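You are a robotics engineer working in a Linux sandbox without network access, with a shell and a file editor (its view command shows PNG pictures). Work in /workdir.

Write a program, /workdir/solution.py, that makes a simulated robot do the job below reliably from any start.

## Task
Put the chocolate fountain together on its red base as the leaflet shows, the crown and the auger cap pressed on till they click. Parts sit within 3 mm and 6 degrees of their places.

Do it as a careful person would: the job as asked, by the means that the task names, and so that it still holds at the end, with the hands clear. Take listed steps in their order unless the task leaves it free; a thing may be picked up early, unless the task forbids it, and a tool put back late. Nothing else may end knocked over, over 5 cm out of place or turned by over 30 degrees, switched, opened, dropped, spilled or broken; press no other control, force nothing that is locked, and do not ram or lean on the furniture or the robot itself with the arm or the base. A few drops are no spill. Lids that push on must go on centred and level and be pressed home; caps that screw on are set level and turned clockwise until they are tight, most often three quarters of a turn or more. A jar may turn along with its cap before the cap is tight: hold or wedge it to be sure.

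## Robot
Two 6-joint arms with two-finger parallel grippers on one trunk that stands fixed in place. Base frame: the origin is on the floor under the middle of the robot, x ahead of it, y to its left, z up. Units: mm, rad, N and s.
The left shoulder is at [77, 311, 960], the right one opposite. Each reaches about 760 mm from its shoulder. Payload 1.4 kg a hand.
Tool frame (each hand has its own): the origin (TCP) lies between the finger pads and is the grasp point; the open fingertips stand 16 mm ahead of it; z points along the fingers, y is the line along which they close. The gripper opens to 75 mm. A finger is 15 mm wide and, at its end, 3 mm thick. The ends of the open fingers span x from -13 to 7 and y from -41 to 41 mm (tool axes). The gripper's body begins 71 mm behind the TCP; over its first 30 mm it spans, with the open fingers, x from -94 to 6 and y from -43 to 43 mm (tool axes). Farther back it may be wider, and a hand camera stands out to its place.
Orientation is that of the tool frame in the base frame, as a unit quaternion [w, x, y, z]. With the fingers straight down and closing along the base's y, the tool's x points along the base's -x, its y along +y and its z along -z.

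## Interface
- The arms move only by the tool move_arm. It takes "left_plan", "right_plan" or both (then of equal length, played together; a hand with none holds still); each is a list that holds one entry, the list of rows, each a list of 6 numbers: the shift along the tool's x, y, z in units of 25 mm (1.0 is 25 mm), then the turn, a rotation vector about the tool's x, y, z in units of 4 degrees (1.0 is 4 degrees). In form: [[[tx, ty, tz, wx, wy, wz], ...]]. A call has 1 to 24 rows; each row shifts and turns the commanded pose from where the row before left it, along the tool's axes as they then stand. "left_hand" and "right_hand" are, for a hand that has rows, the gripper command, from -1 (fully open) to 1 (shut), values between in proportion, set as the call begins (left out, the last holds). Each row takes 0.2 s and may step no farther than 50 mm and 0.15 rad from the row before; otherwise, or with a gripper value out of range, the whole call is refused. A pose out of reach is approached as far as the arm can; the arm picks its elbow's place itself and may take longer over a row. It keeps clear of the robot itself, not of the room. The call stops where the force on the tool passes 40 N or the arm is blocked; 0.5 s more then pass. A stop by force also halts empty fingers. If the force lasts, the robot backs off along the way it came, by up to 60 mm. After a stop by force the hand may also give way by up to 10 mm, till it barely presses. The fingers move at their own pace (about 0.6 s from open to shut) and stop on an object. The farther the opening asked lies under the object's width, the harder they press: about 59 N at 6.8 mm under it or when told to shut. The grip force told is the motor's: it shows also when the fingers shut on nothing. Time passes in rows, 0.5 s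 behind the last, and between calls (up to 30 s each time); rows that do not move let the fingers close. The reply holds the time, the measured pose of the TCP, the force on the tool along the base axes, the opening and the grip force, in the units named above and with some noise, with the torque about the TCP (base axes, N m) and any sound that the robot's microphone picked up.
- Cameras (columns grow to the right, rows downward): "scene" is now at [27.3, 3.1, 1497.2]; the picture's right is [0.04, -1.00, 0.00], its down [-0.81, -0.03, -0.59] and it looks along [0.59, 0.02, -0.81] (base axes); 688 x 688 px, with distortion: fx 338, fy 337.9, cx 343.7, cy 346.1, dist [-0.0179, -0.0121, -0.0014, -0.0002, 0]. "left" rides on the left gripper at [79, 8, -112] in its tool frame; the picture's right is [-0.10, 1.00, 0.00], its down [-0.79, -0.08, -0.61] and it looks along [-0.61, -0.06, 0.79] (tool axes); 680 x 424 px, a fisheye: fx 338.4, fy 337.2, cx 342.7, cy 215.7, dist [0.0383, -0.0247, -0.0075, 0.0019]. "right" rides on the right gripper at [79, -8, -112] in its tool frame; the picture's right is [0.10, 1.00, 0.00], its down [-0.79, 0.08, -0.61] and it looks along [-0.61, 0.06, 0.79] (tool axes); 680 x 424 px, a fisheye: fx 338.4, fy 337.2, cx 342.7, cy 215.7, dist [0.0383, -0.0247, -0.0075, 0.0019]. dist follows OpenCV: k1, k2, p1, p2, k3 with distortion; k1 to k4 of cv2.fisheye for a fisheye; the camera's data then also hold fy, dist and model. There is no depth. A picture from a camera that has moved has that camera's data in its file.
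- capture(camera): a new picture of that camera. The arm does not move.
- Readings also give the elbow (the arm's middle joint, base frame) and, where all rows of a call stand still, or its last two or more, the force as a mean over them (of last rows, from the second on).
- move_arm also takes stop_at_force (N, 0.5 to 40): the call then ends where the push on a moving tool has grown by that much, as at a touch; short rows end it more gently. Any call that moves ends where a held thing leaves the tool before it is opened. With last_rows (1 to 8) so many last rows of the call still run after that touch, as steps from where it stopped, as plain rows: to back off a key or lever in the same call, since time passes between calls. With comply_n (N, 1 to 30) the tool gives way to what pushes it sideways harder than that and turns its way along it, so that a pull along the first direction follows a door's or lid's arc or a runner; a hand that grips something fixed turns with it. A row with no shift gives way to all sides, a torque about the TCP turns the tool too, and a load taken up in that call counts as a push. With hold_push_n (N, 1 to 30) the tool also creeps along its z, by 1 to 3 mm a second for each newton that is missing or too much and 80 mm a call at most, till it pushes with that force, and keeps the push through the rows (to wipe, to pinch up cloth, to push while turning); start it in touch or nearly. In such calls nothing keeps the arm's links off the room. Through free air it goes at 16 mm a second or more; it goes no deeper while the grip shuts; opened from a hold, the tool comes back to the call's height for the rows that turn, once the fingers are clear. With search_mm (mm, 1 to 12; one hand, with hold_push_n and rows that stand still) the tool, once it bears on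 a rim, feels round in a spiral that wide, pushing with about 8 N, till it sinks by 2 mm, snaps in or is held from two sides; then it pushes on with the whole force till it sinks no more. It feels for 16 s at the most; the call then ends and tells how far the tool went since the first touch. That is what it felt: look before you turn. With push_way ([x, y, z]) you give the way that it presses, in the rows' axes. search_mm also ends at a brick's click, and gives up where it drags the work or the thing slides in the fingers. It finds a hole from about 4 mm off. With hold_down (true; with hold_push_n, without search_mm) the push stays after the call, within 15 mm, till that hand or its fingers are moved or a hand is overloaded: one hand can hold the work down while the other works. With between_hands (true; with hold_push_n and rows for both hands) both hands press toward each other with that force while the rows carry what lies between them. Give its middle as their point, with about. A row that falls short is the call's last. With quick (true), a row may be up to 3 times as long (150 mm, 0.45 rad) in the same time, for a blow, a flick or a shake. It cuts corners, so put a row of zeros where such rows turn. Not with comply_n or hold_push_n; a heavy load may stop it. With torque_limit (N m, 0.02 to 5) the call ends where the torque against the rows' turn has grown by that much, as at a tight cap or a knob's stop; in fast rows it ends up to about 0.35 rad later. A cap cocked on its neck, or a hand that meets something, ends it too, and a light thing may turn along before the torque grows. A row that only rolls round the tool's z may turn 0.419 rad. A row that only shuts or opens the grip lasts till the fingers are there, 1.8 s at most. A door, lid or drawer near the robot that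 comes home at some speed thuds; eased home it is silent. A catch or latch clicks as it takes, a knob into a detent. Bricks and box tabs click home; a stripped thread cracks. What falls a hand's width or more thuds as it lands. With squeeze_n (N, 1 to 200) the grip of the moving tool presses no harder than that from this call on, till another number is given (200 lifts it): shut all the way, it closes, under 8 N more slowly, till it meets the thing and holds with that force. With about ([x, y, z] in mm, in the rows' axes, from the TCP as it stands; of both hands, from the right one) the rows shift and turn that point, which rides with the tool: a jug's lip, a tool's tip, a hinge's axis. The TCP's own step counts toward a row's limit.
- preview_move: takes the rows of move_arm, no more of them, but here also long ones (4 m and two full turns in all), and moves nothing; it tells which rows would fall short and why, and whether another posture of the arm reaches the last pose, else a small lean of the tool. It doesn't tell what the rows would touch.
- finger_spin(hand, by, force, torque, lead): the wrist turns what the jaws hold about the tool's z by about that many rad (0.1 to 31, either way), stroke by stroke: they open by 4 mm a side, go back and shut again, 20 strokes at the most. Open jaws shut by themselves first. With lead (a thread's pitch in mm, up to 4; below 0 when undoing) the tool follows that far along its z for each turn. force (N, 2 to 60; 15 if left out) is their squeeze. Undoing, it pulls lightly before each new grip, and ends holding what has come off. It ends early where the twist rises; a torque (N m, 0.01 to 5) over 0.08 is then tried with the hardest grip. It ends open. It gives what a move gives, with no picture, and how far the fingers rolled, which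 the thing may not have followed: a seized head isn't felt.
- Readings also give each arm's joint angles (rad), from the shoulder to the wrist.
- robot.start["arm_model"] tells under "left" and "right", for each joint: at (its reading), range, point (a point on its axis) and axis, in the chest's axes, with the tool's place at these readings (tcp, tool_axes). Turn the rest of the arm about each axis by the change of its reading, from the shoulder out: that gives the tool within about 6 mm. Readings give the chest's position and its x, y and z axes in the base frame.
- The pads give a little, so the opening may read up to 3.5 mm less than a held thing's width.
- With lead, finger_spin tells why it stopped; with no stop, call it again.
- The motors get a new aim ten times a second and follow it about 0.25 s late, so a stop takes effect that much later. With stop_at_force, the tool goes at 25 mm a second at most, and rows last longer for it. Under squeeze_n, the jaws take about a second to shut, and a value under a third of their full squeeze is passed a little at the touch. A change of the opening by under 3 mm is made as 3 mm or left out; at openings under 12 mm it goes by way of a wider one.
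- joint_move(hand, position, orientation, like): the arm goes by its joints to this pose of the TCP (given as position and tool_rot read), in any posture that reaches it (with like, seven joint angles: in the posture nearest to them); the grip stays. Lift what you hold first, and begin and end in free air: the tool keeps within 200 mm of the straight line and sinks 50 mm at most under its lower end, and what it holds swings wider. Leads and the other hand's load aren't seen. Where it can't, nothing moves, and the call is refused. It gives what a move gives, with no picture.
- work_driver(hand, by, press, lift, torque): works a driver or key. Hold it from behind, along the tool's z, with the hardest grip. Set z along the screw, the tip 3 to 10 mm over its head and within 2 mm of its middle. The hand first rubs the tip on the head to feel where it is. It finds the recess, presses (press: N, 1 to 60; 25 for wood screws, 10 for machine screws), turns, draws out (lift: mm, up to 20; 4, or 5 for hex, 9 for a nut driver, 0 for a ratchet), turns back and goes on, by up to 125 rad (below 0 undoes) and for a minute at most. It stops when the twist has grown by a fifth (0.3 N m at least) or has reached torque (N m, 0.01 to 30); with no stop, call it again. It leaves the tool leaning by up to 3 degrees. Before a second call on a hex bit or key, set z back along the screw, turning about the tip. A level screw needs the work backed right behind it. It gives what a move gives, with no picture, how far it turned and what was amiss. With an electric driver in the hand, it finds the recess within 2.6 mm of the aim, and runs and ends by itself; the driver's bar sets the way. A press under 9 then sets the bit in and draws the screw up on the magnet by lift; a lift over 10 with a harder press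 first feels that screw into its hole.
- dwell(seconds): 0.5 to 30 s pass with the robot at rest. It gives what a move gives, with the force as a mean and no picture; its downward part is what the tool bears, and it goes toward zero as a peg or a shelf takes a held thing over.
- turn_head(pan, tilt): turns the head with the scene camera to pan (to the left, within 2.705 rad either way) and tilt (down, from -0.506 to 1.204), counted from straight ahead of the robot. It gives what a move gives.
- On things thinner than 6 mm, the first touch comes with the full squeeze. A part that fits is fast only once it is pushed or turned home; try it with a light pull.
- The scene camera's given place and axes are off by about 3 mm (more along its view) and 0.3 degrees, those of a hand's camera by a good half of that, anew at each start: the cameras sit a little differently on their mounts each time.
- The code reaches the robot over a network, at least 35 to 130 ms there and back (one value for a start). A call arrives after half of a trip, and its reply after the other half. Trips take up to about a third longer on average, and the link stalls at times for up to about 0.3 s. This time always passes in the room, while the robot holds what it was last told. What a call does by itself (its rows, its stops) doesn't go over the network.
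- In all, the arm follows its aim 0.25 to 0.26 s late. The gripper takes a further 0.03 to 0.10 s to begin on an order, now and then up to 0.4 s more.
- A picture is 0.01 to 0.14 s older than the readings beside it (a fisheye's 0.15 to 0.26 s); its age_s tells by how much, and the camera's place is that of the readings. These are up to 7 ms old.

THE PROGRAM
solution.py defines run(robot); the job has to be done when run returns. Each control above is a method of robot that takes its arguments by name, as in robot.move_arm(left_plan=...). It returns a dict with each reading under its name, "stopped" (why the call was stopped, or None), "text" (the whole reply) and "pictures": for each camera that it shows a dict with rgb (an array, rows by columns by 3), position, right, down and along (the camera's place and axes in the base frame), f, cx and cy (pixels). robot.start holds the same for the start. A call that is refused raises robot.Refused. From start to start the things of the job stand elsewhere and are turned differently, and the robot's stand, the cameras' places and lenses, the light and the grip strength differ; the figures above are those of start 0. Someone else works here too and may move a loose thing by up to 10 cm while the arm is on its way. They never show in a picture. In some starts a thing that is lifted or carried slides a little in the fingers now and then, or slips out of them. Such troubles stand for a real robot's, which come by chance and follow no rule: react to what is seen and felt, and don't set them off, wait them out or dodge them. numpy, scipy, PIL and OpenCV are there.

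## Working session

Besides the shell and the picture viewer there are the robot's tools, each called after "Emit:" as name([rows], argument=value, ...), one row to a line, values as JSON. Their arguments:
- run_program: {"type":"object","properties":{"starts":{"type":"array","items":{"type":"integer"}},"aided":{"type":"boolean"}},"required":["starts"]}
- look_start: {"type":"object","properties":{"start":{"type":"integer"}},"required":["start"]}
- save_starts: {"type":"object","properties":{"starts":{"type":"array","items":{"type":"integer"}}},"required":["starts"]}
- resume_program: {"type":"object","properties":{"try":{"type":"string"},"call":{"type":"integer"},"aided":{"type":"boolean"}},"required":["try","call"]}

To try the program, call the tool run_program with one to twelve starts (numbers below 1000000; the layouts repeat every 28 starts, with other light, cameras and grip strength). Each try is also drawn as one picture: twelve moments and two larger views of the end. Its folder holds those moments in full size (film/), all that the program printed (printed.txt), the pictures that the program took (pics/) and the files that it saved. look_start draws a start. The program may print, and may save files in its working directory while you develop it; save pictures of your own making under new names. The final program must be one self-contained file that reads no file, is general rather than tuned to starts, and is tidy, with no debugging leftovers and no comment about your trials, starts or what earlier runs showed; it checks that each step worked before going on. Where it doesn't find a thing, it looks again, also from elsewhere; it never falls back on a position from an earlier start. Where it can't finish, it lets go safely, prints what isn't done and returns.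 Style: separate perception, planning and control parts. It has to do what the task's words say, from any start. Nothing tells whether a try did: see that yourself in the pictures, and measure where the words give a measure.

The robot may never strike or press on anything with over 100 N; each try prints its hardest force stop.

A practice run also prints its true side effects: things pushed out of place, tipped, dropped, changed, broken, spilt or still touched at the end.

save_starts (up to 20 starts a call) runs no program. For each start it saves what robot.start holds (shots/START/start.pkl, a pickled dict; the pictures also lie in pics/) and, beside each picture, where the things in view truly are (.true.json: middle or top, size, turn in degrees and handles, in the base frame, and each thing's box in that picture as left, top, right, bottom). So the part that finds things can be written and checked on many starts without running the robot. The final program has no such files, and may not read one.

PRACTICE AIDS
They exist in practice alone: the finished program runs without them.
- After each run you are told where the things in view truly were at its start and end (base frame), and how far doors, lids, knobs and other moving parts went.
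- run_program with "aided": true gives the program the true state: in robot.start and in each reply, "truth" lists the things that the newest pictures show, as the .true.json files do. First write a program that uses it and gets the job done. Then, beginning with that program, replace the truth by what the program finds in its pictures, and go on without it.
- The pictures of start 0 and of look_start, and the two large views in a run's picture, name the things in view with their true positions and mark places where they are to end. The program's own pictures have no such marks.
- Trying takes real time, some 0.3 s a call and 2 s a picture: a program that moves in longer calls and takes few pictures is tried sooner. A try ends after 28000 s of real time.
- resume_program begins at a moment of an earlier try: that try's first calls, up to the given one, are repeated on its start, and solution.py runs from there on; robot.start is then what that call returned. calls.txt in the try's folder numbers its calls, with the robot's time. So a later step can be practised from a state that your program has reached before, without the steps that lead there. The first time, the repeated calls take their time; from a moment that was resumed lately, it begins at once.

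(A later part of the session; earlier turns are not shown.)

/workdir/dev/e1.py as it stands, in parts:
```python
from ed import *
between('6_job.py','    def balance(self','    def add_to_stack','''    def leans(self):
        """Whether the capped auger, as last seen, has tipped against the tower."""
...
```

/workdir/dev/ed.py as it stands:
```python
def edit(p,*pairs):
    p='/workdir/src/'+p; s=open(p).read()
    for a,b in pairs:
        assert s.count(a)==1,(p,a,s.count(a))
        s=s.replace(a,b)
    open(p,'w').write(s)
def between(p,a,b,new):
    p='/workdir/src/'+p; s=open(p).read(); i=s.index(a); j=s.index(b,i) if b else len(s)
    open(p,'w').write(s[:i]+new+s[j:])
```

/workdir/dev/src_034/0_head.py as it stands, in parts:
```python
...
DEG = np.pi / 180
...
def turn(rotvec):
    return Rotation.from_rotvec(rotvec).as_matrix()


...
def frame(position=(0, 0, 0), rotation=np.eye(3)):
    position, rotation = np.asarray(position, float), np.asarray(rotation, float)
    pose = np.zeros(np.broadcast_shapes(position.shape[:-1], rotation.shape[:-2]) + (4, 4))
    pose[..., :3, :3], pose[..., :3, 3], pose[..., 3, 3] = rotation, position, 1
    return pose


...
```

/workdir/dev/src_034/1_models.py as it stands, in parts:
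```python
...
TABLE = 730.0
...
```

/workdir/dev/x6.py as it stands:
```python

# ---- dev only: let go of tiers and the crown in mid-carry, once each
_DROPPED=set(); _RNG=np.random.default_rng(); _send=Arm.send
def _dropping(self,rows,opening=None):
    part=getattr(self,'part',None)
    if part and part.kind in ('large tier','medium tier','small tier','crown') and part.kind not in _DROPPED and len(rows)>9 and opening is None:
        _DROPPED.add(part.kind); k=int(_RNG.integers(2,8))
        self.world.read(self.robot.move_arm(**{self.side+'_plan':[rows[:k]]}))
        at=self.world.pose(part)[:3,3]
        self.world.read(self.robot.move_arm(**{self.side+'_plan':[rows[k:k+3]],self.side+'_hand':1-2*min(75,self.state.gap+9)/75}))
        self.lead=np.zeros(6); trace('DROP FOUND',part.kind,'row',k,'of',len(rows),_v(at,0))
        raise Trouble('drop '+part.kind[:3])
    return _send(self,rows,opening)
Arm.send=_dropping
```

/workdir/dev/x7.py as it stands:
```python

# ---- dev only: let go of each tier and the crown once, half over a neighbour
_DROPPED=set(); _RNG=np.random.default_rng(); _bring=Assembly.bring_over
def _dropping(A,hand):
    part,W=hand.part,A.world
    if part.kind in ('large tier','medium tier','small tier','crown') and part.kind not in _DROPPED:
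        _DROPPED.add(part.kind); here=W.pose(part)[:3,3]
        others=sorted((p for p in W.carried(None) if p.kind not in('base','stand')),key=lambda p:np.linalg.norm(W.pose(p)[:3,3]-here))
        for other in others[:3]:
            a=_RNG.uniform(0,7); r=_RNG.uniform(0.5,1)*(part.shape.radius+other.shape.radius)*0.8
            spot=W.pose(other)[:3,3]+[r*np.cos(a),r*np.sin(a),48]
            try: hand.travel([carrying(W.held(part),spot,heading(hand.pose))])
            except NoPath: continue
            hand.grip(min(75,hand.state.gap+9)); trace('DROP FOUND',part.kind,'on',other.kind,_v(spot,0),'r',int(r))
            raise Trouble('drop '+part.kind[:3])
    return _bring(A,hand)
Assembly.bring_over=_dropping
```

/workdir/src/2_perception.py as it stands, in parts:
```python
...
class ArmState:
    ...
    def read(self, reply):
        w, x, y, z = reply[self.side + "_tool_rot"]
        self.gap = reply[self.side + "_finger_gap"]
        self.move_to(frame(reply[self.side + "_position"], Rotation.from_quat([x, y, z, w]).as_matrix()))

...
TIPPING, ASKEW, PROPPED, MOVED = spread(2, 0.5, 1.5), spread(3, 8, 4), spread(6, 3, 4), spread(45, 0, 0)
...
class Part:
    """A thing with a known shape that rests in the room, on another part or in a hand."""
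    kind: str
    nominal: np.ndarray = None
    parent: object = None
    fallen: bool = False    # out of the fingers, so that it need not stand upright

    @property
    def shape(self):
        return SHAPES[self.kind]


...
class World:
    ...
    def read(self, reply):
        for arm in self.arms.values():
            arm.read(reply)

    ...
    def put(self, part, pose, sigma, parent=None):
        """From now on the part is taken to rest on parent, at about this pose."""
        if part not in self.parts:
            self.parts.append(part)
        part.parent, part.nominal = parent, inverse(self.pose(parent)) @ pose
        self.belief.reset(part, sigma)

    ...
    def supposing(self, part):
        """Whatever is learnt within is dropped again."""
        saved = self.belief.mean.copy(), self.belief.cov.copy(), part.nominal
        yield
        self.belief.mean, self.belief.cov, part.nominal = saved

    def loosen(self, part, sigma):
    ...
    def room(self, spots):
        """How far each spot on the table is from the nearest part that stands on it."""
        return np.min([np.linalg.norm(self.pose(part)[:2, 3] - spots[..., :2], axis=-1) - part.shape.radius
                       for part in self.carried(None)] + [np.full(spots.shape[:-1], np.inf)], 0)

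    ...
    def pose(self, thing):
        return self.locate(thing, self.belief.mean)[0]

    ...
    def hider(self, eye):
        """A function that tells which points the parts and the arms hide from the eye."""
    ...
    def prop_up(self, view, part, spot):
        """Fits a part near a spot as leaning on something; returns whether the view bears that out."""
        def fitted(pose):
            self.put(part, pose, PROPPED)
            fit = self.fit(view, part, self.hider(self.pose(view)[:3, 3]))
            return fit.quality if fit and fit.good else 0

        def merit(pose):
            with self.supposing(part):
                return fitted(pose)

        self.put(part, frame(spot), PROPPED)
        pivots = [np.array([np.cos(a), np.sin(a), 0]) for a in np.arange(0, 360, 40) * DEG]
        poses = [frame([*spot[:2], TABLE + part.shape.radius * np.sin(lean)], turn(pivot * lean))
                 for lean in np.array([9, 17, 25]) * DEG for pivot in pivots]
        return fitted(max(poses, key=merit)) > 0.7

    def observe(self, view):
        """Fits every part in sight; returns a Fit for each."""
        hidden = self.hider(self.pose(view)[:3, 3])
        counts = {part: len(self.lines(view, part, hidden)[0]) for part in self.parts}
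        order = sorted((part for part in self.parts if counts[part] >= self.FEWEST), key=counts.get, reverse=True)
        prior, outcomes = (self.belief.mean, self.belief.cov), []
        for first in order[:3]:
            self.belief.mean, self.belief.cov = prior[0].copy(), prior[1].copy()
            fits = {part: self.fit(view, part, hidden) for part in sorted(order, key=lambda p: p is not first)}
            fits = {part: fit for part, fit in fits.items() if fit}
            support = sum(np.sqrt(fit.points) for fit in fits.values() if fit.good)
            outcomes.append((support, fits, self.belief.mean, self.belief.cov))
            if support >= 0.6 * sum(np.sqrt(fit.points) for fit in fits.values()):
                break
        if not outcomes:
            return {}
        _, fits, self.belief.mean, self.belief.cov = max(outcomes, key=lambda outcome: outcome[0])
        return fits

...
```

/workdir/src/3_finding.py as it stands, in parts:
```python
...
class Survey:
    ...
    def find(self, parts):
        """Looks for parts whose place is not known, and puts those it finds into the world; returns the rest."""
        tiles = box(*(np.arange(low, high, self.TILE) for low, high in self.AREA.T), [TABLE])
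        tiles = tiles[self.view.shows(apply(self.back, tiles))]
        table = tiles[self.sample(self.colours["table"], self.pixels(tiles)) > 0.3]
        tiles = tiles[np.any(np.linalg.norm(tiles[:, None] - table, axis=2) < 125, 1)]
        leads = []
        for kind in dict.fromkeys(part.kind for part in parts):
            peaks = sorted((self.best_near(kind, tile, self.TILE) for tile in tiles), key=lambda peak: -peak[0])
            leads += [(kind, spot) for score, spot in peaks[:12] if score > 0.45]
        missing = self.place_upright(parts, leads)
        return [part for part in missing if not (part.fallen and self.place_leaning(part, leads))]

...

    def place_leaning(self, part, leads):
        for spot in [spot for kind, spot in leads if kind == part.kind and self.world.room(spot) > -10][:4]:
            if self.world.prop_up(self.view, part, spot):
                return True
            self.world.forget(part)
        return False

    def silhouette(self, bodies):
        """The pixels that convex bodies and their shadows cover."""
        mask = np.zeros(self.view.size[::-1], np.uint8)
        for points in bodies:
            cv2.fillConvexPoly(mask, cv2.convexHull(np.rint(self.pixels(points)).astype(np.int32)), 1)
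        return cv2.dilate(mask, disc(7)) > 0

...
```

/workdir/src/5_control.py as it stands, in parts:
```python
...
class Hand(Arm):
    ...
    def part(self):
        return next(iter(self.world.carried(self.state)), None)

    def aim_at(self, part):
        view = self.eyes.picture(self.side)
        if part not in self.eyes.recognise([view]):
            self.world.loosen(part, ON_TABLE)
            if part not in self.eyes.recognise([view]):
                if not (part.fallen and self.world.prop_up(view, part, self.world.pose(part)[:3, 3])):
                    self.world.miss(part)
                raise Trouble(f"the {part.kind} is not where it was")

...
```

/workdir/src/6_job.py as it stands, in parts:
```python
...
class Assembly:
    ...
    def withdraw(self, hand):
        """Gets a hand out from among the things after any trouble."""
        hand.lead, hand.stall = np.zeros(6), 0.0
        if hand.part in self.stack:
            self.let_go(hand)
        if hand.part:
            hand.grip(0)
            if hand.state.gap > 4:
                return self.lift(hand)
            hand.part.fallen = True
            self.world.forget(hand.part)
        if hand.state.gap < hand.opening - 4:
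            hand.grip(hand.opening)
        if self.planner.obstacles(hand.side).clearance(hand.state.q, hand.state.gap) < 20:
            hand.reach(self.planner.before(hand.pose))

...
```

```bash
cd /workdir/dev; export OMP_NUM_THREADS=1 OPENBLAS_NUM_THREADS=1; python - <<'E'
from ed import *
edit('2_perception.py',
("    fallen: bool = False    # out of the fingers, so that it need not stand upright\n",
 "    slipped_at: np.ndarray = None   # where it last fell out of the fingers\n"),
('''        """Fits a part near a spot as leaning on something; returns whether the view bears that out."""
''','''        """Fits a part that has fallen near a spot as leaning on something; returns whether the view agrees."""
        if part.slipped_at is None or np.linalg.norm((spot - part.slipped_at)[:2]) > 150:
            return False

'''))
between('3_finding.py','    def place_leaning(','    def silhouette(','''    def place_leaning(self, part, leads):
        """Puts a part at the first of its leads where it shows as leaning; returns whether there is one."""
        for kind, spot in leads:
            if kind == part.kind and self.world.room(spot) > -10 and self.world.prop_up(self.view, part, spot):
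                return True
        return False

''')
edit('3_finding.py',("if not (part.fallen and self.place_leaning(part, leads))]","if not self.place_leaning(part, leads)]"))
between('2_perception.py','        def fitted(pose):','    def observe(','''        def fitted(pose):
            self.put(part, pose, PROPPED)
            fit = self.fit(view, part, self.hider(self.pose(view)[:3, 3]))
            return fit.quality if fit and fit.good else 0

        def merit(pose):
            with self.supposing(part):
                return fitted(pose)

        pivots = [np.array([np.cos(a), np.sin(a), 0]) for a in np.arange(0, 360, 40) * DEG]
        poses = [frame([*spot[:2], TABLE + part.shape.radius * np.sin(lean)], turn(pivot * lean))
                 for lean in np.array([9, 17, 25]) * DEG for pivot in pivots]
        best = max(poses, key=merit)
        return merit(best) > 0.7 and fitted(best) > 0

''')
edit('2_perception.py',
("""        saved = self.belief.mean.copy(), self.belief.cov.copy(), part.nominal
        yield
        self.belief.mean, self.belief.cov, part.nominal = saved
""","""        saved = self.belief.mean.copy(), self.belief.cov.copy(), part.nominal, list(self.parts)
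        yield
        self.belief.mean, self.belief.cov, part.nominal, self.parts = saved
"""))
edit('5_control.py',
("if not (part.fallen and self.world.prop_up(view, part, self.world.pose(part)[:3, 3])):","if not self.world.prop_up(view, part, self.world.pose(part)[:3, 3]):"))
edit('6_job.py',("hand.part.fallen = True","hand.part.slipped_at = hand.pose[:3, 3]"))
E
grep -n "def prop_up" -A 26 ../src/2_perception.py; grep -n "def find" -A 48 ../src/3_finding.py
```

```text
474:    def prop_up(self, view, part, spot):
475-        """Fits a part that has fallen near a spot as leaning on something; returns whether the view agrees."""
476-        if part.slipped_at is None or np.linalg.norm((spot - part.slipped_at)[:2]) > 150:
477-            return False
478-
479-        def fitted(pose):
480-            self.put(part, pose, PROPPED)
481-            fit = self.fit(view, part, self.hider(self.pose(view)[:3, 3]))
482-            return fit.quality if fit and fit.good else 0
483-
484-        def merit(pose):
485-            with self.supposing(part):
486-                return fitted(pose)
487-
488-        pivots = [np.array([np.cos(a), np.sin(a), 0]) for a in np.arange(0, 360, 40) * DEG]
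489-        poses = [frame([*spot[:2], TABLE + part.shape.radius * np.sin(lean)], turn(pivot * lean))
490-                 for lean in np.array([9, 17, 25]) * DEG for pivot in pivots]
491-        best = max(poses, key=merit)
492-        return merit(best) > 0.7 and fitted(best) > 0
493-
494-    def observe(self, view):
495-        """Fits every part in sight; returns a Fit for each."""
496-        hidden = self.hider(self.pose(view)[:3, 3])
497-        counts = {part: len(self.lines(view, part, hidden)[0]) for part in self.parts}
498-        order = sorted((part for part in self.parts if counts[part] >= self.FEWEST), key=counts.get, reverse=True)
499-        prior, outcomes = (self.belief.mean, self.belief.cov), []
500-        for first in order[:3]:
104:    def find(self, parts):
105-        """Looks for parts whose place is not known, and puts those it finds into the world; returns the rest."""
106-        tiles = box(*(np.arange(low, high, self.TILE) for low, high in self.AREA.T), [TABLE])
107-        tiles = tiles[self.view.shows(apply(self.back, tiles))]
108-        table = tiles[self.sample(self.colours["table"], self.pixels(tiles)) > 0.3]
109-        tiles = tiles[np.any(np.linalg.norm(tiles[:, None] - table, axis=2) < 125, 1)]
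110-        leads = []
111-        for kind in dict.fromkeys(part.kind for part in parts):
112-            peaks = sorted((self.best_near(kind, tile, self.TILE) for tile in tiles), key=lambda peak: -peak[0])
113-            leads += [(kind, spot) for score, spot in peaks[:12] if score > 0.45]
114-        missing = self.place_upright(parts, leads)
115-        return [part for part in missing if not self.place_leaning(part, leads)]
116-
117-    def place_upright(self, parts, leads):
118-        """Puts parts at the leads that match them best; returns the parts that are left."""
119-        missing = list(parts)
120-        while missing:
121-            wanted = {part.kind: part for part in missing}
122-            leads = [(kind, spot) for kind, spot in leads
123-                     if kind in wanted and self.world.room(spot) > SHAPES[kind].radius - 4]
124-            matches = [self.best_near(kind, spot, 6, careful=True) for kind, spot in leads]
125-            scores = [score - 0.15 * self.world.misses(kind, spot) for (kind, _), (score, spot) in zip(leads, matches)]
126-            if max(scores, default=0) < self.SURE:
127-                break
128-            best = np.argmax(scores)
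129-            part = wanted[leads.pop(best)[0]]
130-            self.world.put(part, frame(matches[best][1]), ON_TABLE)
131-            hidden = self.world.hider(self.eye)
132-            fit = self.world.fit(self.view, part, hidden)
133-            if fit and fit.good:
134-                missing.remove(part)
135-                self.hidden = hidden
136-            else:
137-                self.world.forget(part)
138-        return missing
139-
140-    def place_leaning(self, part, leads):
141-        """Puts a part at the first of its leads where it shows as leaning; returns whether there is one."""
142-        for kind, spot in leads:
143-            if kind == part.kind and self.world.room(spot) > -10 and self.world.prop_up(self.view, part, spot):
144-                return True
145-        return False
146-
147-    def silhouette(self, bodies):
148-        """The pixels that convex bodies and their shadows cover."""
149-        mask = np.zeros(self.view.size[::-1], np.uint8)
150-        for points in bodies:
151-            cv2.fillConvexPoly(mask, cv2.convexHull(np.rint(self.pixels(points)).astype(np.int32)), 1)
152-        return cv2.dilate(mask, disc(7)) > 0
```

```bash
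cd /workdir/dev; export OMP_NUM_THREADS=1 OPENBLAS_NUM_THREADS=1; python - <<'E'
from ed import *
edit('2_perception.py',("""        return merit(best) > 0.7 and fitted(best) > 0
""","""        if merit(best) < 0.7:
            return False
        fitted(best)
        return True
"""))
a=open('x6.py').read().replace("_dropping","_d6").replace("part.kind not in _DROPPED and len","part.kind not in _DROPPED and part.kind not in _OVER and len")
b=open('x7.py').read().replace("_DROPPED=set(); _RNG=np.random.default_rng(); ","").replace("if part.kind in ('large tier','medium tier','small tier','crown') and","if part.kind in _OVER and")
open('x8.py','w').write(a+"\n_OVER=[k for k in ('large tier','medium tier','small tier') if _RNG.random()<0.55]\n"+b)
E
cd ..; ./build.sh dev; cat dev/x8.py >> solution.py; awk 'length>120{print FILENAME": "FNR}' src/*.py
```

```text
2200 solution.py
```

Emit:
run_program(starts=[73,74,76,77,78,80], aided=true)

```text
start 73: the program ran to its end; ended at 1296 s after 978 calls; force stops 0; side effects: none; picture: runs/037_start73/film.png
truly, at the start (base frame, mm): fountain base middle [427.0, 44.0, 772.0], turned 99.0 degrees; fountain basin middle [386.0, 244.0, 745.0], turned -88.0 degrees; fountain auger middle [466.0, -145.0, 819.0], turned -93.0 degrees; fountain tower middle [383.0, -95.0, 797.0], turned -61.0 degrees; large tier middle [220.0, 282.0, 743.0], turned 179.0 degrees; tier spacer middle [261.0, 4.0, 738.0], turned -50.0 degrees; medium tier middle [360.0, -240.0, 743.0], turned -5.0 degrees; tier spacer middle [274.0, 111.0, 738.0], turned -28.0 degrees; small tier middle [204.0, -210.0, 743.0], turned 121.0 degrees; fountain crown middle [295.0, -101.0, 742.0], turned -107.0 degrees; auger cap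 middle [209.0, 102.0, 742.0], turned 61.0 degrees; pump plunger middle [360.0, 363.0, 774.0], turned -90.0 degrees; pump barrel middle [450.0, 362.0, 794.0], turned -90.0 degrees; pump spring middle [250.0, 383.0, 768.0], turned -90.0 degrees; peg stand middle [466.0, -145.0, 741.0], turned -93.0 degrees; leaflet middle [639.0, 33.0, 863.0], turned -90.0 degrees
truly, at the end (base frame, mm): fountain base middle [428.0, 43.0, 772.0], turned 99.0 degrees; fountain basin middle [428.0, 43.0, 803.0], turned -46.0 degrees; fountain auger middle [428.0, 44.0, 881.0], turned -40.0 degrees; fountain tower middle [428.0, 42.0, 869.0], turned -46.0 degrees; large tier middle [428.0, 43.0, 849.0], turned -117.0 degrees; medium tier middle [428.0, 42.0, 880.0], turned -30.0 degrees; small tier middle [428.0, 42.0, 911.0], turned 29.0 degrees; fountain crown middle [428.0, 42.0, 938.0], turned -137.0 degrees; auger cap middle [428.0, 44.0, 961.0], turned -168.0 degrees; pump spring middle [250.0, 383.0, 768.0], turned -90.0 degrees; green tea towel middle [327.0, -458.0, 747.0], its own corners [[306.0, -369.0, 731.0], [265.0, -425.0, 731.0], [400.0, -537.0, 731.0], [425.0, -411.0, 732.0]], 27% lying open; pump plunger middle [360.0, 363.0, 774.0], turned -90.0 degrees; valve ball middle [250.0, 443.0, 749.0], turned -90.0 degrees; sauce crock middle [360.0, 573.0, 782.0], turned -90.0 degrees; pump barrel middle [450.0, 362.0, 794.0], turned -90.0 degrees; spout head middle [388.0, 447.0, 747.0], turned -90.0 degrees
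Trouble: drop lar
Trouble: the large tier is not where it was
Trouble: drop med
Trouble: drop sma
Trouble: drop cro
All parts are mounted.
wall 1853 cpu 147

start 74: the program ran to its end; ended at 1412 s after 1065 calls; force stops 0; side effects: none; picture: runs/037_start74/film.png
truly, at the start (base frame, mm): fountain base middle [440.0, 64.0, 772.0], turned -90.0 degrees; fountain basin middle [490.0, 244.0, 745.0], turned -91.0 degrees; fountain auger middle [521.0, -66.0, 819.0], turned -62.0 degrees; fountain tower middle [462.0, -184.0, 797.0], turned 72.0 degrees; large tier middle [322.0, 305.0, 743.0], turned -165.0 degrees; tier spacer middle [294.0, 111.0, 738.0], turned 59.0 degrees; medium tier middle [415.0, -89.0, 743.0], turned -98.0 degrees; tier spacer middle [292.0, 4.0, 738.0], turned -89.0 degrees; small tier middle [282.0, -177.0, 743.0], turned 143.0 degrees; fountain crown middle [274.0, -74.0, 742.0], turned -66.0 degrees; auger cap middle [549.0, 31.0, 742.0], turned -55.0 degrees; peg stand middle [521.0, -66.0, 741.0], turned -62.0 degrees; pump spring middle [300.0, 433.0, 768.0], turned -90.0 degrees; pump plunger middle [410.0, 413.0, 774.0], turned -90.0 degrees; pump barrel middle [500.0, 412.0, 794.0], turned -90.0 degrees; small parts board middle [300.0, 463.0, 742.0], turned -90.0 degrees
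truly, at the end (base frame, mm): fountain base middle [440.0, 64.0, 772.0], turned -90.0 degrees; fountain basin middle [441.0, 64.0, 803.0], turned -139.0 degrees; fountain auger middle [440.0, 64.0, 881.0], turned -61.0 degrees; fountain tower middle [441.0, 64.0, 869.0], turned 84.0 degrees; large tier middle [440.0, 64.0, 849.0], turned -125.0 degrees; medium tier middle [441.0, 65.0, 880.0], turned -95.0 degrees; small tier middle [441.0, 65.0, 912.0], turned 163.0 degrees; fountain crown middle [441.0, 64.0, 938.0], turned -74.0 degrees; auger cap middle [348.0, -250.0, 741.0], turned -4.0 degrees; pump spring middle [300.0, 433.0, 768.0], turned -90.0 degrees; valve ball middle [300.0, 493.0, 749.0], turned -90.0 degrees; pump plunger middle [410.0, 413.0, 774.0], turned -90.0 degrees; green tea towel middle [377.0, -408.0, 747.0], its own corners [[356.0, -319.0, 731.0], [315.0, -375.0, 731.0], [450.0, -487.0, 731.0], [475.0, -361.0, 732.0]], 27% lying open; small parts board middle [300.0, 463.0, 742.0], turned -90.0 degrees; pump barrel middle [500.0, 412.0, 794.0], turned -90.0 degrees; spout head middle [438.0, 497.0, 747.0], turned -90.0 degrees
Trouble: drop lar
Trouble: the left arm stopped short: stopped in row 7 (left hand): the held thing left the tool; the commanded pose is now the measured one
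Trouble: drop med
Trouble: the medium tier is not where it was
Trouble: drop sma
Trouble: drop cro
Trouble: the cap is not where it was
Trouble: cannot find: cap
Trouble: cannot find: cap
Trouble: cannot find: cap
Trouble: cannot find: cap
Trouble: cannot find: cap
Trouble: cannot find: cap
Trouble: cannot find: cap
Trouble: cannot find: cap
Not mounted: cap
wall 1874 cpu 165

start 76: the program ran to its end; ended at 1148 s after 827 calls; force stops 0; side effects: none; picture: runs/037_start76/film.png
truly, at the start (base frame, mm): fountain base middle [413.0, 44.0, 772.0], turned -94.0 degrees; fountain basin middle [431.0, 227.0, 745.0], turned -93.0 degrees; fountain auger middle [450.0, -227.0, 819.0], turned -110.0 degrees; fountain tower middle [358.0, -241.0, 797.0], turned 36.0 degrees; large tier middle [244.0, 234.0, 743.0], turned -122.0 degrees; tier spacer middle [273.0, -72.0, 738.0], turned -68.0 degrees; medium tier middle [388.0, -106.0, 743.0], turned -83.0 degrees; tier spacer middle [220.0, 5.0, 738.0], turned -114.0 degrees; small tier middle [266.0, -230.0, 743.0], turned -84.0 degrees; fountain crown middle [188.0, -112.0, 742.0], turned 3.0 degrees; auger cap middle [481.0, -92.0, 742.0], turned 58.0 degrees; peg stand middle [450.0, -227.0, 741.0], turned -110.0 degrees; green tea towel middle [327.0, -458.0, 747.0], its own corners [[306.0, -369.0, 731.0], [265.0, -425.0, 731.0], [400.0, -537.0, 731.0], [425.0, -411.0, 732.0]], 27% lying open; pump plunger middle [360.0, 363.0, 774.0], turned -90.0 degrees; pump barrel middle [450.0, 362.0, 794.0], turned -90.0 degrees; pump spring middle [250.0, 383.0, 768.0], turned -90.0 degrees
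truly, at the end (base frame, mm): fountain base middle [414.0, 44.0, 772.0], turned -94.0 degrees; fountain basin middle [414.0, 44.0, 803.0], turned -87.0 degrees; fountain auger middle [414.0, 44.0, 881.0], turned -96.0 degrees; fountain tower middle [414.0, 44.0, 869.0], turned 49.0 degrees; large tier middle [415.0, 44.0, 849.0], turned -158.0 degrees; medium tier middle [415.0, 44.0, 880.0], turned -122.0 degrees; small tier middle [415.0, 45.0, 911.0], turned -37.0 degrees; fountain crown middle [414.0, 44.0, 938.0], turned 45.0 degrees; auger cap middle [414.0, 44.0, 961.0], turned 111.0 degrees; green tea towel middle [327.0, -458.0, 747.0], its own corners [[306.0, -369.0, 731.0], [265.0, -425.0, 731.0], [400.0, -537.0, 731.0], [425.0, -411.0, 732.0]], 27% lying open; pump spring middle [250.0, 383.0, 768.0], turned -90.0 degrees; pump plunger middle [360.0, 363.0, 774.0], turned -90.0 degrees; valve ball middle [250.0, 443.0, 749.0], turned -90.0 degrees; sauce crock middle [360.0, 573.0, 782.0], turned -90.0 degrees; pump barrel middle [450.0, 362.0, 794.0], turned -90.0 degrees; spout head middle [388.0, 447.0, 747.0], turned -90.0 degrees
Trouble: drop lar
Trouble: drop med
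Trouble: drop sma
Trouble: drop cro
All parts are mounted.
wall 1543 cpu 118

start 77: the program ran to its end; ended at 1208 s after 896 calls; force stops 0; side effects: none; picture: runs/037_start77/film.png
truly, at the start (base frame, mm): fountain base middle [398.0, 39.0, 772.0], turned -86.0 degrees; fountain basin middle [430.0, 229.0, 745.0], turned -92.0 degrees; fountain auger middle [527.0, -222.0, 819.0], turned -94.0 degrees; fountain tower middle [416.0, -241.0, 797.0], turned 100.0 degrees; large tier middle [236.0, 188.0, 743.0], turned -174.0 degrees; tier spacer middle [227.0, 300.0, 738.0], turned 140.0 degrees; medium tier middle [382.0, -143.0, 743.0], turned -162.0 degrees; tier spacer middle [260.0, -49.0, 738.0], turned 107.0 degrees; small tier middle [254.0, -254.0, 743.0], turned 15.0 degrees; fountain crown middle [275.0, 44.0, 742.0], turned 79.0 degrees; auger cap middle [230.0, -184.0, 742.0], turned 9.0 degrees; green tea towel middle [327.0, -458.0, 747.0], its own corners [[306.0, -369.0, 731.0], [265.0, -425.0, 731.0], [400.0, -537.0, 731.0], [425.0, -411.0, 732.0]], 27% lying open; peg stand middle [527.0, -222.0, 741.0], turned -94.0 degrees; orange napkin middle [550.0, -431.0, 748.0], its own corners [[585.0, -424.0, 731.0], [628.0, -464.0, 738.0], [615.0, -472.0, 734.0], [469.0, -329.0, 731.0]], 23% lying open; leaflet middle [639.0, 37.0, 863.0], turned -89.0 degrees; pump plunger middle [360.0, 363.0, 774.0], turned -90.0 degrees
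truly, at the end (base frame, mm): fountain base middle [398.0, 39.0, 772.0], turned -86.0 degrees; fountain basin middle [398.0, 40.0, 803.0], turned -87.0 degrees; fountain auger middle [398.0, 40.0, 881.0], turned -47.0 degrees; fountain tower middle [399.0, 40.0, 869.0], turned 113.0 degrees; large tier middle [398.0, 39.0, 849.0], turned 156.0 degrees; medium tier middle [398.0, 40.0, 880.0], turned 179.0 degrees; small tier middle [398.0, 40.0, 912.0], turned 53.0 degrees; fountain crown middle [399.0, 40.0, 938.0], turned 66.0 degrees; auger cap middle [398.0, 40.0, 961.0], turned 71.0 degrees; pump spring middle [250.0, 383.0, 768.0], turned -90.0 degrees; green tea towel middle [327.0, -458.0, 747.0], its own corners [[306.0, -369.0, 731.0], [265.0, -425.0, 731.0], [400.0, -537.0, 731.0], [425.0, -411.0, 732.0]], 27% lying open; pump plunger middle [360.0, 363.0, 774.0], turned -90.0 degrees; valve ball middle [250.0, 443.0, 749.0], turned -90.0 degrees; sauce crock middle [360.0, 573.0, 782.0], turned -90.0 degrees; pump barrel middle [450.0, 362.0, 794.0], turned -90.0 degrees; spout head middle [388.0, 447.0, 747.0], turned -90.0 degrees
Trouble: drop cro
Trouble: drop lar
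Trouble: drop sma
All parts are mounted.
wall 1750 cpu 144

start 78: the program ran to its end; ended at 1076 s after 782 calls; force stops 0; side effects: none; picture: runs/037_start78/film.png
truly, at the start (base frame, mm): fountain base middle [417.0, 43.0, 772.0], turned -84.0 degrees; fountain basin middle [462.0, 239.0, 745.0], turned -92.0 degrees; fountain auger middle [544.0, -215.0, 819.0], turned -85.0 degrees; fountain tower middle [532.0, -122.0, 797.0], turned 52.0 degrees; large tier middle [276.0, 240.0, 743.0], turned 98.0 degrees; tier spacer middle [277.0, 85.0, 738.0], turned -176.0 degrees; medium tier middle [423.0, -122.0, 743.0], turned 114.0 degrees; tier spacer middle [238.0, -52.0, 738.0], turned -138.0 degrees; small tier middle [400.0, -280.0, 743.0], turned 12.0 degrees; fountain crown middle [281.0, -171.0, 742.0], turned -40.0 degrees; auger cap middle [558.0, 73.0, 742.0], turned 74.0 degrees; pump spring middle [300.0, 383.0, 768.0], turned -90.0 degrees; peg stand middle [544.0, -215.0, 741.0], turned -85.0 degrees; pump plunger middle [410.0, 363.0, 774.0], turned -90.0 degrees; pump barrel middle [500.0, 362.0, 794.0], turned -90.0 degrees; small parts board middle [300.0, 413.0, 742.0], turned -90.0 degrees
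truly, at the end (base frame, mm): fountain base middle [418.0, 43.0, 772.0], turned -84.0 degrees; fountain basin middle [417.0, 43.0, 803.0], turned -163.0 degrees; fountain auger middle [417.0, 44.0, 881.0], turned -43.0 degrees; fountain tower middle [416.0, 43.0, 869.0], turned 80.0 degrees; large tier middle [416.0, 44.0, 849.0], turned 139.0 degrees; medium tier middle [416.0, 43.0, 880.0], turned 89.0 degrees; small tier middle [417.0, 44.0, 912.0], turned 69.0 degrees; fountain crown middle [416.0, 43.0, 938.0], turned -26.0 degrees; auger cap middle [514.0, 36.0, 742.0], turned 70.0 degrees; pump spring middle [300.0, 383.0, 768.0], turned -90.0 degrees; valve ball middle [300.0, 443.0, 749.0], turned -90.0 degrees; green tea towel middle [377.0, -458.0, 747.0], its own corners [[356.0, -369.0, 731.0], [315.0, -425.0, 731.0], [450.0, -537.0, 731.0], [475.0, -411.0, 732.0]], 27% lying open; small parts board middle [300.0, 413.0, 742.0], turned -90.0 degrees; pump plunger middle [410.0, 363.0, 774.0], turned -90.0 degrees; sauce crock middle [410.0, 573.0, 782.0], turned -90.0 degrees; pump barrel middle [500.0, 362.0, 794.0], turned -90.0 degrees
Trouble: drop lar
Trouble: the large tier is not where it was
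Trouble: drop med
Trouble: drop sma
Trouble: drop cro
Trouble: the cap is not where it was
Trouble: the cap is out of reach
Trouble: the cap is out of reach
Trouble: the cap is out of reach
Trouble: the cap is out of reach
Trouble: the cap is out of reach
Trouble: the cap is out of reach
Trouble: the cap is out of reach
Trouble: the cap is out of reach
Not mounted: cap
wall 1497 cpu 115

start 80: the program ran to its end; ended at 1259 s after 937 calls; force stops 0; side effects: none; picture: runs/037_start80/film.png
truly, at the start (base frame, mm): fountain base middle [440.0, -17.0, 772.0], turned -90.0 degrees; fountain basin middle [452.0, 179.0, 745.0], turned -89.0 degrees; fountain auger middle [553.0, -216.0, 819.0], turned -96.0 degrees; fountain tower middle [445.0, -314.0, 797.0], turned -15.0 degrees; large tier middle [276.0, 156.0, 743.0], turned -111.0 degrees; tier spacer middle [327.0, 39.0, 738.0], turned -164.0 degrees; medium tier middle [444.0, -163.0, 743.0], turned -175.0 degrees; tier spacer middle [282.0, -59.0, 738.0], turned -101.0 degrees; small tier middle [357.0, -276.0, 743.0], turned -178.0 degrees; fountain crown middle [293.0, -142.0, 742.0], turned -96.0 degrees; auger cap middle [489.0, -247.0, 742.0], turned 153.0 degrees; peg stand middle [553.0, -216.0, 741.0], turned -96.0 degrees; green tea towel middle [377.0, -508.0, 747.0], its own corners [[356.0, -419.0, 731.0], [315.0, -475.0, 731.0], [450.0, -587.0, 731.0], [475.0, -461.0, 732.0]], 27% lying open; pump spring middle [300.0, 333.0, 768.0], turned -90.0 degrees; pump plunger middle [410.0, 313.0, 774.0], turned -90.0 degrees; small parts board middle [300.0, 363.0, 742.0], turned -90.0 degrees
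truly, at the end (base frame, mm): fountain base middle [440.0, -17.0, 772.0], turned -90.0 degrees; fountain basin middle [441.0, -18.0, 803.0], turned -80.0 degrees; fountain auger middle [440.0, -18.0, 881.0], turned -37.0 degrees; fountain tower middle [441.0, -18.0, 869.0], turned 54.0 degrees; large tier middle [440.0, -18.0, 849.0], turned -127.0 degrees; medium tier middle [440.0, -18.0, 880.0], turned -170.0 degrees; small tier middle [440.0, -18.0, 912.0], turned -75.0 degrees; fountain crown middle [441.0, -18.0, 938.0], turned -71.0 degrees; auger cap middle [440.0, -18.0, 961.0], turned -133.0 degrees; pump spring middle [300.0, 333.0, 768.0], turned -90.0 degrees; valve ball middle [300.0, 393.0, 749.0], turned -90.0 degrees; sauce crock middle [410.0, 523.0, 782.0], turned -90.0 degrees; green tea towel middle [377.0, -508.0, 747.0], its own corners [[356.0, -419.0, 731.0], [315.0, -475.0, 731.0], [450.0, -587.0, 731.0], [475.0, -461.0, 732.0]], 27% lying open; small parts board middle [300.0, 363.0, 742.0], turned -90.0 degrees; pump plunger middle [410.0, 313.0, 774.0], turned -90.0 degrees; spout head middle [438.0, 397.0, 747.0], turned -90.0 degrees
Trouble: drop lar
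Trouble: the large tier is not where it was
Trouble: the right arm finds no free path
Trouble: drop med
Trouble: drop sma
Trouble: drop cro
All parts are mounted.
wall 1736 cpu 153
```

```bash
cd /workdir; ls; ls dev src; wc -l src/*.py; cat build.sh; ls runs 2>/dev/null | tail -5; diff -r src dev/src_034 | head -200
```

```text
build.sh
dev
pics
runs
shots
solution.py
src
start0
dev:
a.png
b.png
bundle.py
bundle0.pkl
calib0.py
calib1.py
calib2.py
cams0.pkl
cams_006_start0.pkl
cams_006_start13.pkl
e1.py
e2.py
e3.py
ed.py
errm.py
explore_lib.py
f0.py
final_034.py
kin.py
lib.py
m0.png
m1.png
m2.png
m3.png
m4.png
models.py
o0.txt
o13.txt
obs_006_start0.pkl
obs_006_start13.pkl
ov.py
replay.py
resume.py
s0.png
s1.png
s2.png
s3.png
s4.png
show.py
src_033
src_034
sum.sh
t46.py
t56.py
t62.py
t63.py
t63b.py
t77.py
t90.py
t_aug.py
t_bar.py
t_cap.py
t_cl3.py
t_clut.py
t_clut2.py
t_cmp.py
t_col.py
t_comp.py
t_crop.py
t_d.py
t_det.py
t_edge.py
t_exp.py
t_f.py
t_find2.py
t_fine.py
t_fing.py
t_fing2.py
t_follow.py
t_free.py
t_g.py
t_heldq.py
t_hit.py
t_hit2.py
t_inn.py
t_kin.py
t_lag.py
t_leaf.py
t_lean.py
t_low.py
t_maps.py
t_mc.py
t_near.py
t_off.py
t_opts.py
t_over.py
t_path.py
t_plan.py
t_prof.py
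t_q.py
t_rows.py
t_sim.py
t_slide.py
t_slide2.py
t_slip.py
t_snap.py
t_stiff.py
t_tab.py
t_tight.py
t_track.py
vis.py
wrap.py
x1.py
x2.py
x3.py
x4.py
x5.py
x6.py
x7.py
x8.py
z0.png
z4.png

src:
0_head.py
1_models.py
2_perception.py
3_finding.py
4_planning.py
5_control.py
6_job.py
    91 src/0_head.py
   263 src/1_models.py
   526 src/2_perception.py
   237 src/3_finding.py
   388 src/4_planning.py
   305 src/5_control.py
   298 src/6_job.py
  2108 total
#!/bin/bash
cd /workdir; cat src/[0-8]_*.py > solution.py; [ "$1" = dev ] && cat dev/wrap.py >> solution.py; python3 -c "import ast;ast.parse(open('solution.py').read())"; wc -l solution.py
037_start74
037_start76
037_start77
037_start78
037_start80
diff -r src/2_perception.py dev/src_034/2_perception.py
209c209
< TIPPING, ASKEW, PROPPED, MOVED = spread(2, 0.5, 1.5), spread(3, 8, 4), spread(6, 3, 4), spread(45, 0, 0)
---
> TIPPING, ASKEW, MOVED = spread(2, 0.5, 1.5), spread(3, 8, 4), spread(45, 0, 0)
220d219
<     slipped_at: np.ndarray = None   # where it last fell out of the fingers
287c286
<         return sum(kind == other and np.linalg.norm((spot - place)[:2]) < 12 for other, place in self.missed)
---
>         return sum(kind == other and np.linalg.norm(spot - place) < 12 for other, place in self.missed)
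301c300
<         saved = self.belief.mean.copy(), self.belief.cov.copy(), part.nominal, list(self.parts)
---
>         saved = self.belief.mean.copy(), self.belief.cov.copy(), part.nominal
303c302
<         self.belief.mean, self.belief.cov, part.nominal, self.parts = saved
---
>         self.belief.mean, self.belief.cov, part.nominal = saved
473,495d471
< 
<     def prop_up(self, view, part, spot):
<         """Fits a part that has fallen near a spot as leaning on something; returns whether the view agrees."""
<         if part.slipped_at is None or np.linalg.norm((spot - part.slipped_at)[:2]) > 150:
<             return False
< 
<         def fitted(pose):
<             self.put(part, pose, PROPPED)
<             fit = self.fit(view, part, self.hider(self.pose(view)[:3, 3]))
<             return fit.quality if fit and fit.good else 0
< 
<         def merit(pose):
<             with self.supposing(part):
<                 return fitted(pose)
< 
<         pivots = [np.array([np.cos(a), np.sin(a), 0]) for a in np.arange(0, 360, 40) * DEG]
<         poses = [frame([*spot[:2], TABLE + part.shape.radius * np.sin(lean)], turn(pivot * lean))
<                  for lean in np.array([9, 17, 25]) * DEG for pivot in pivots]
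<         best = max(poses, key=merit)
<         if merit(best) < 0.7:
<             return False
<         fitted(best)
<         return True
diff -r src/3_finding.py dev/src_034/3_finding.py
8c8
<     """Looks over the table in one view for the parts, and for what else is on it."""
---
>     """Looks over the table in one view for parts that stand upright, and for what else is on it."""
105c105
<         """Looks for parts whose place is not known, and puts those it finds into the world; returns the rest."""
---
>         """Looks for parts whose place is not known, and puts those it finds into the world."""
114,118d113
<         missing = self.place_upright(parts, leads)
<         return [part for part in missing if not self.place_leaning(part, leads)]
< 
<     def place_upright(self, parts, leads):
<         """Puts parts at the leads that match them best; returns the parts that are left."""
139,145d133
< 
<     def place_leaning(self, part, leads):
<         """Puts a part at the first of its leads where it shows as leaning; returns whether there is one."""
<         for kind, spot in leads:
<             if kind == part.kind and self.world.room(spot) > -10 and self.world.prop_up(self.view, part, spot):
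<                 return True
<         return False
diff -r src/4_planning.py dev/src_034/4_planning.py
128c128
<     def cost(self, tools, gap, room=25, least=2, table=False):
---
>     def cost(self, tools, gap, room=25, least=4, table=False):
132,133c132
<         lowest = apply(tools, hand_points(round(gap)))[..., 2].min((-2, -1))
<         cost, able = np.full(margin.shape, np.inf), (margin > 0) & (lowest > TABLE)
---
>         cost, able = np.full(margin.shape, np.inf), margin > 0
137,138c136,137
<             tightness = np.where(clearance < least, np.inf, 6 * (1 - clearance / room).clip(0) ** 2)
<             cost[able] = tightness + 4 * (clearance < 4) + 2 * (1 - margin[able] / 0.3).clip(0) ** 2 + bend ** 2
---
>             cost[able] = np.where(clearance < least, np.inf, 6 * (1 - clearance / room).clip(0) ** 2
>                                   + 2 * (1 - margin[able] / 0.3).clip(0) ** 2 + bend ** 2)
diff -r src/5_control.py dev/src_034/5_control.py
169,170c169
<                 if not self.world.prop_up(view, part, self.world.pose(part)[:3, 3]):
<                     self.world.miss(part)
---
>                 self.world.miss(part)
diff -r src/6_job.py dev/src_034/6_job.py
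262d261
<             hand.part.slipped_at = hand.pose[:3, 3]
```

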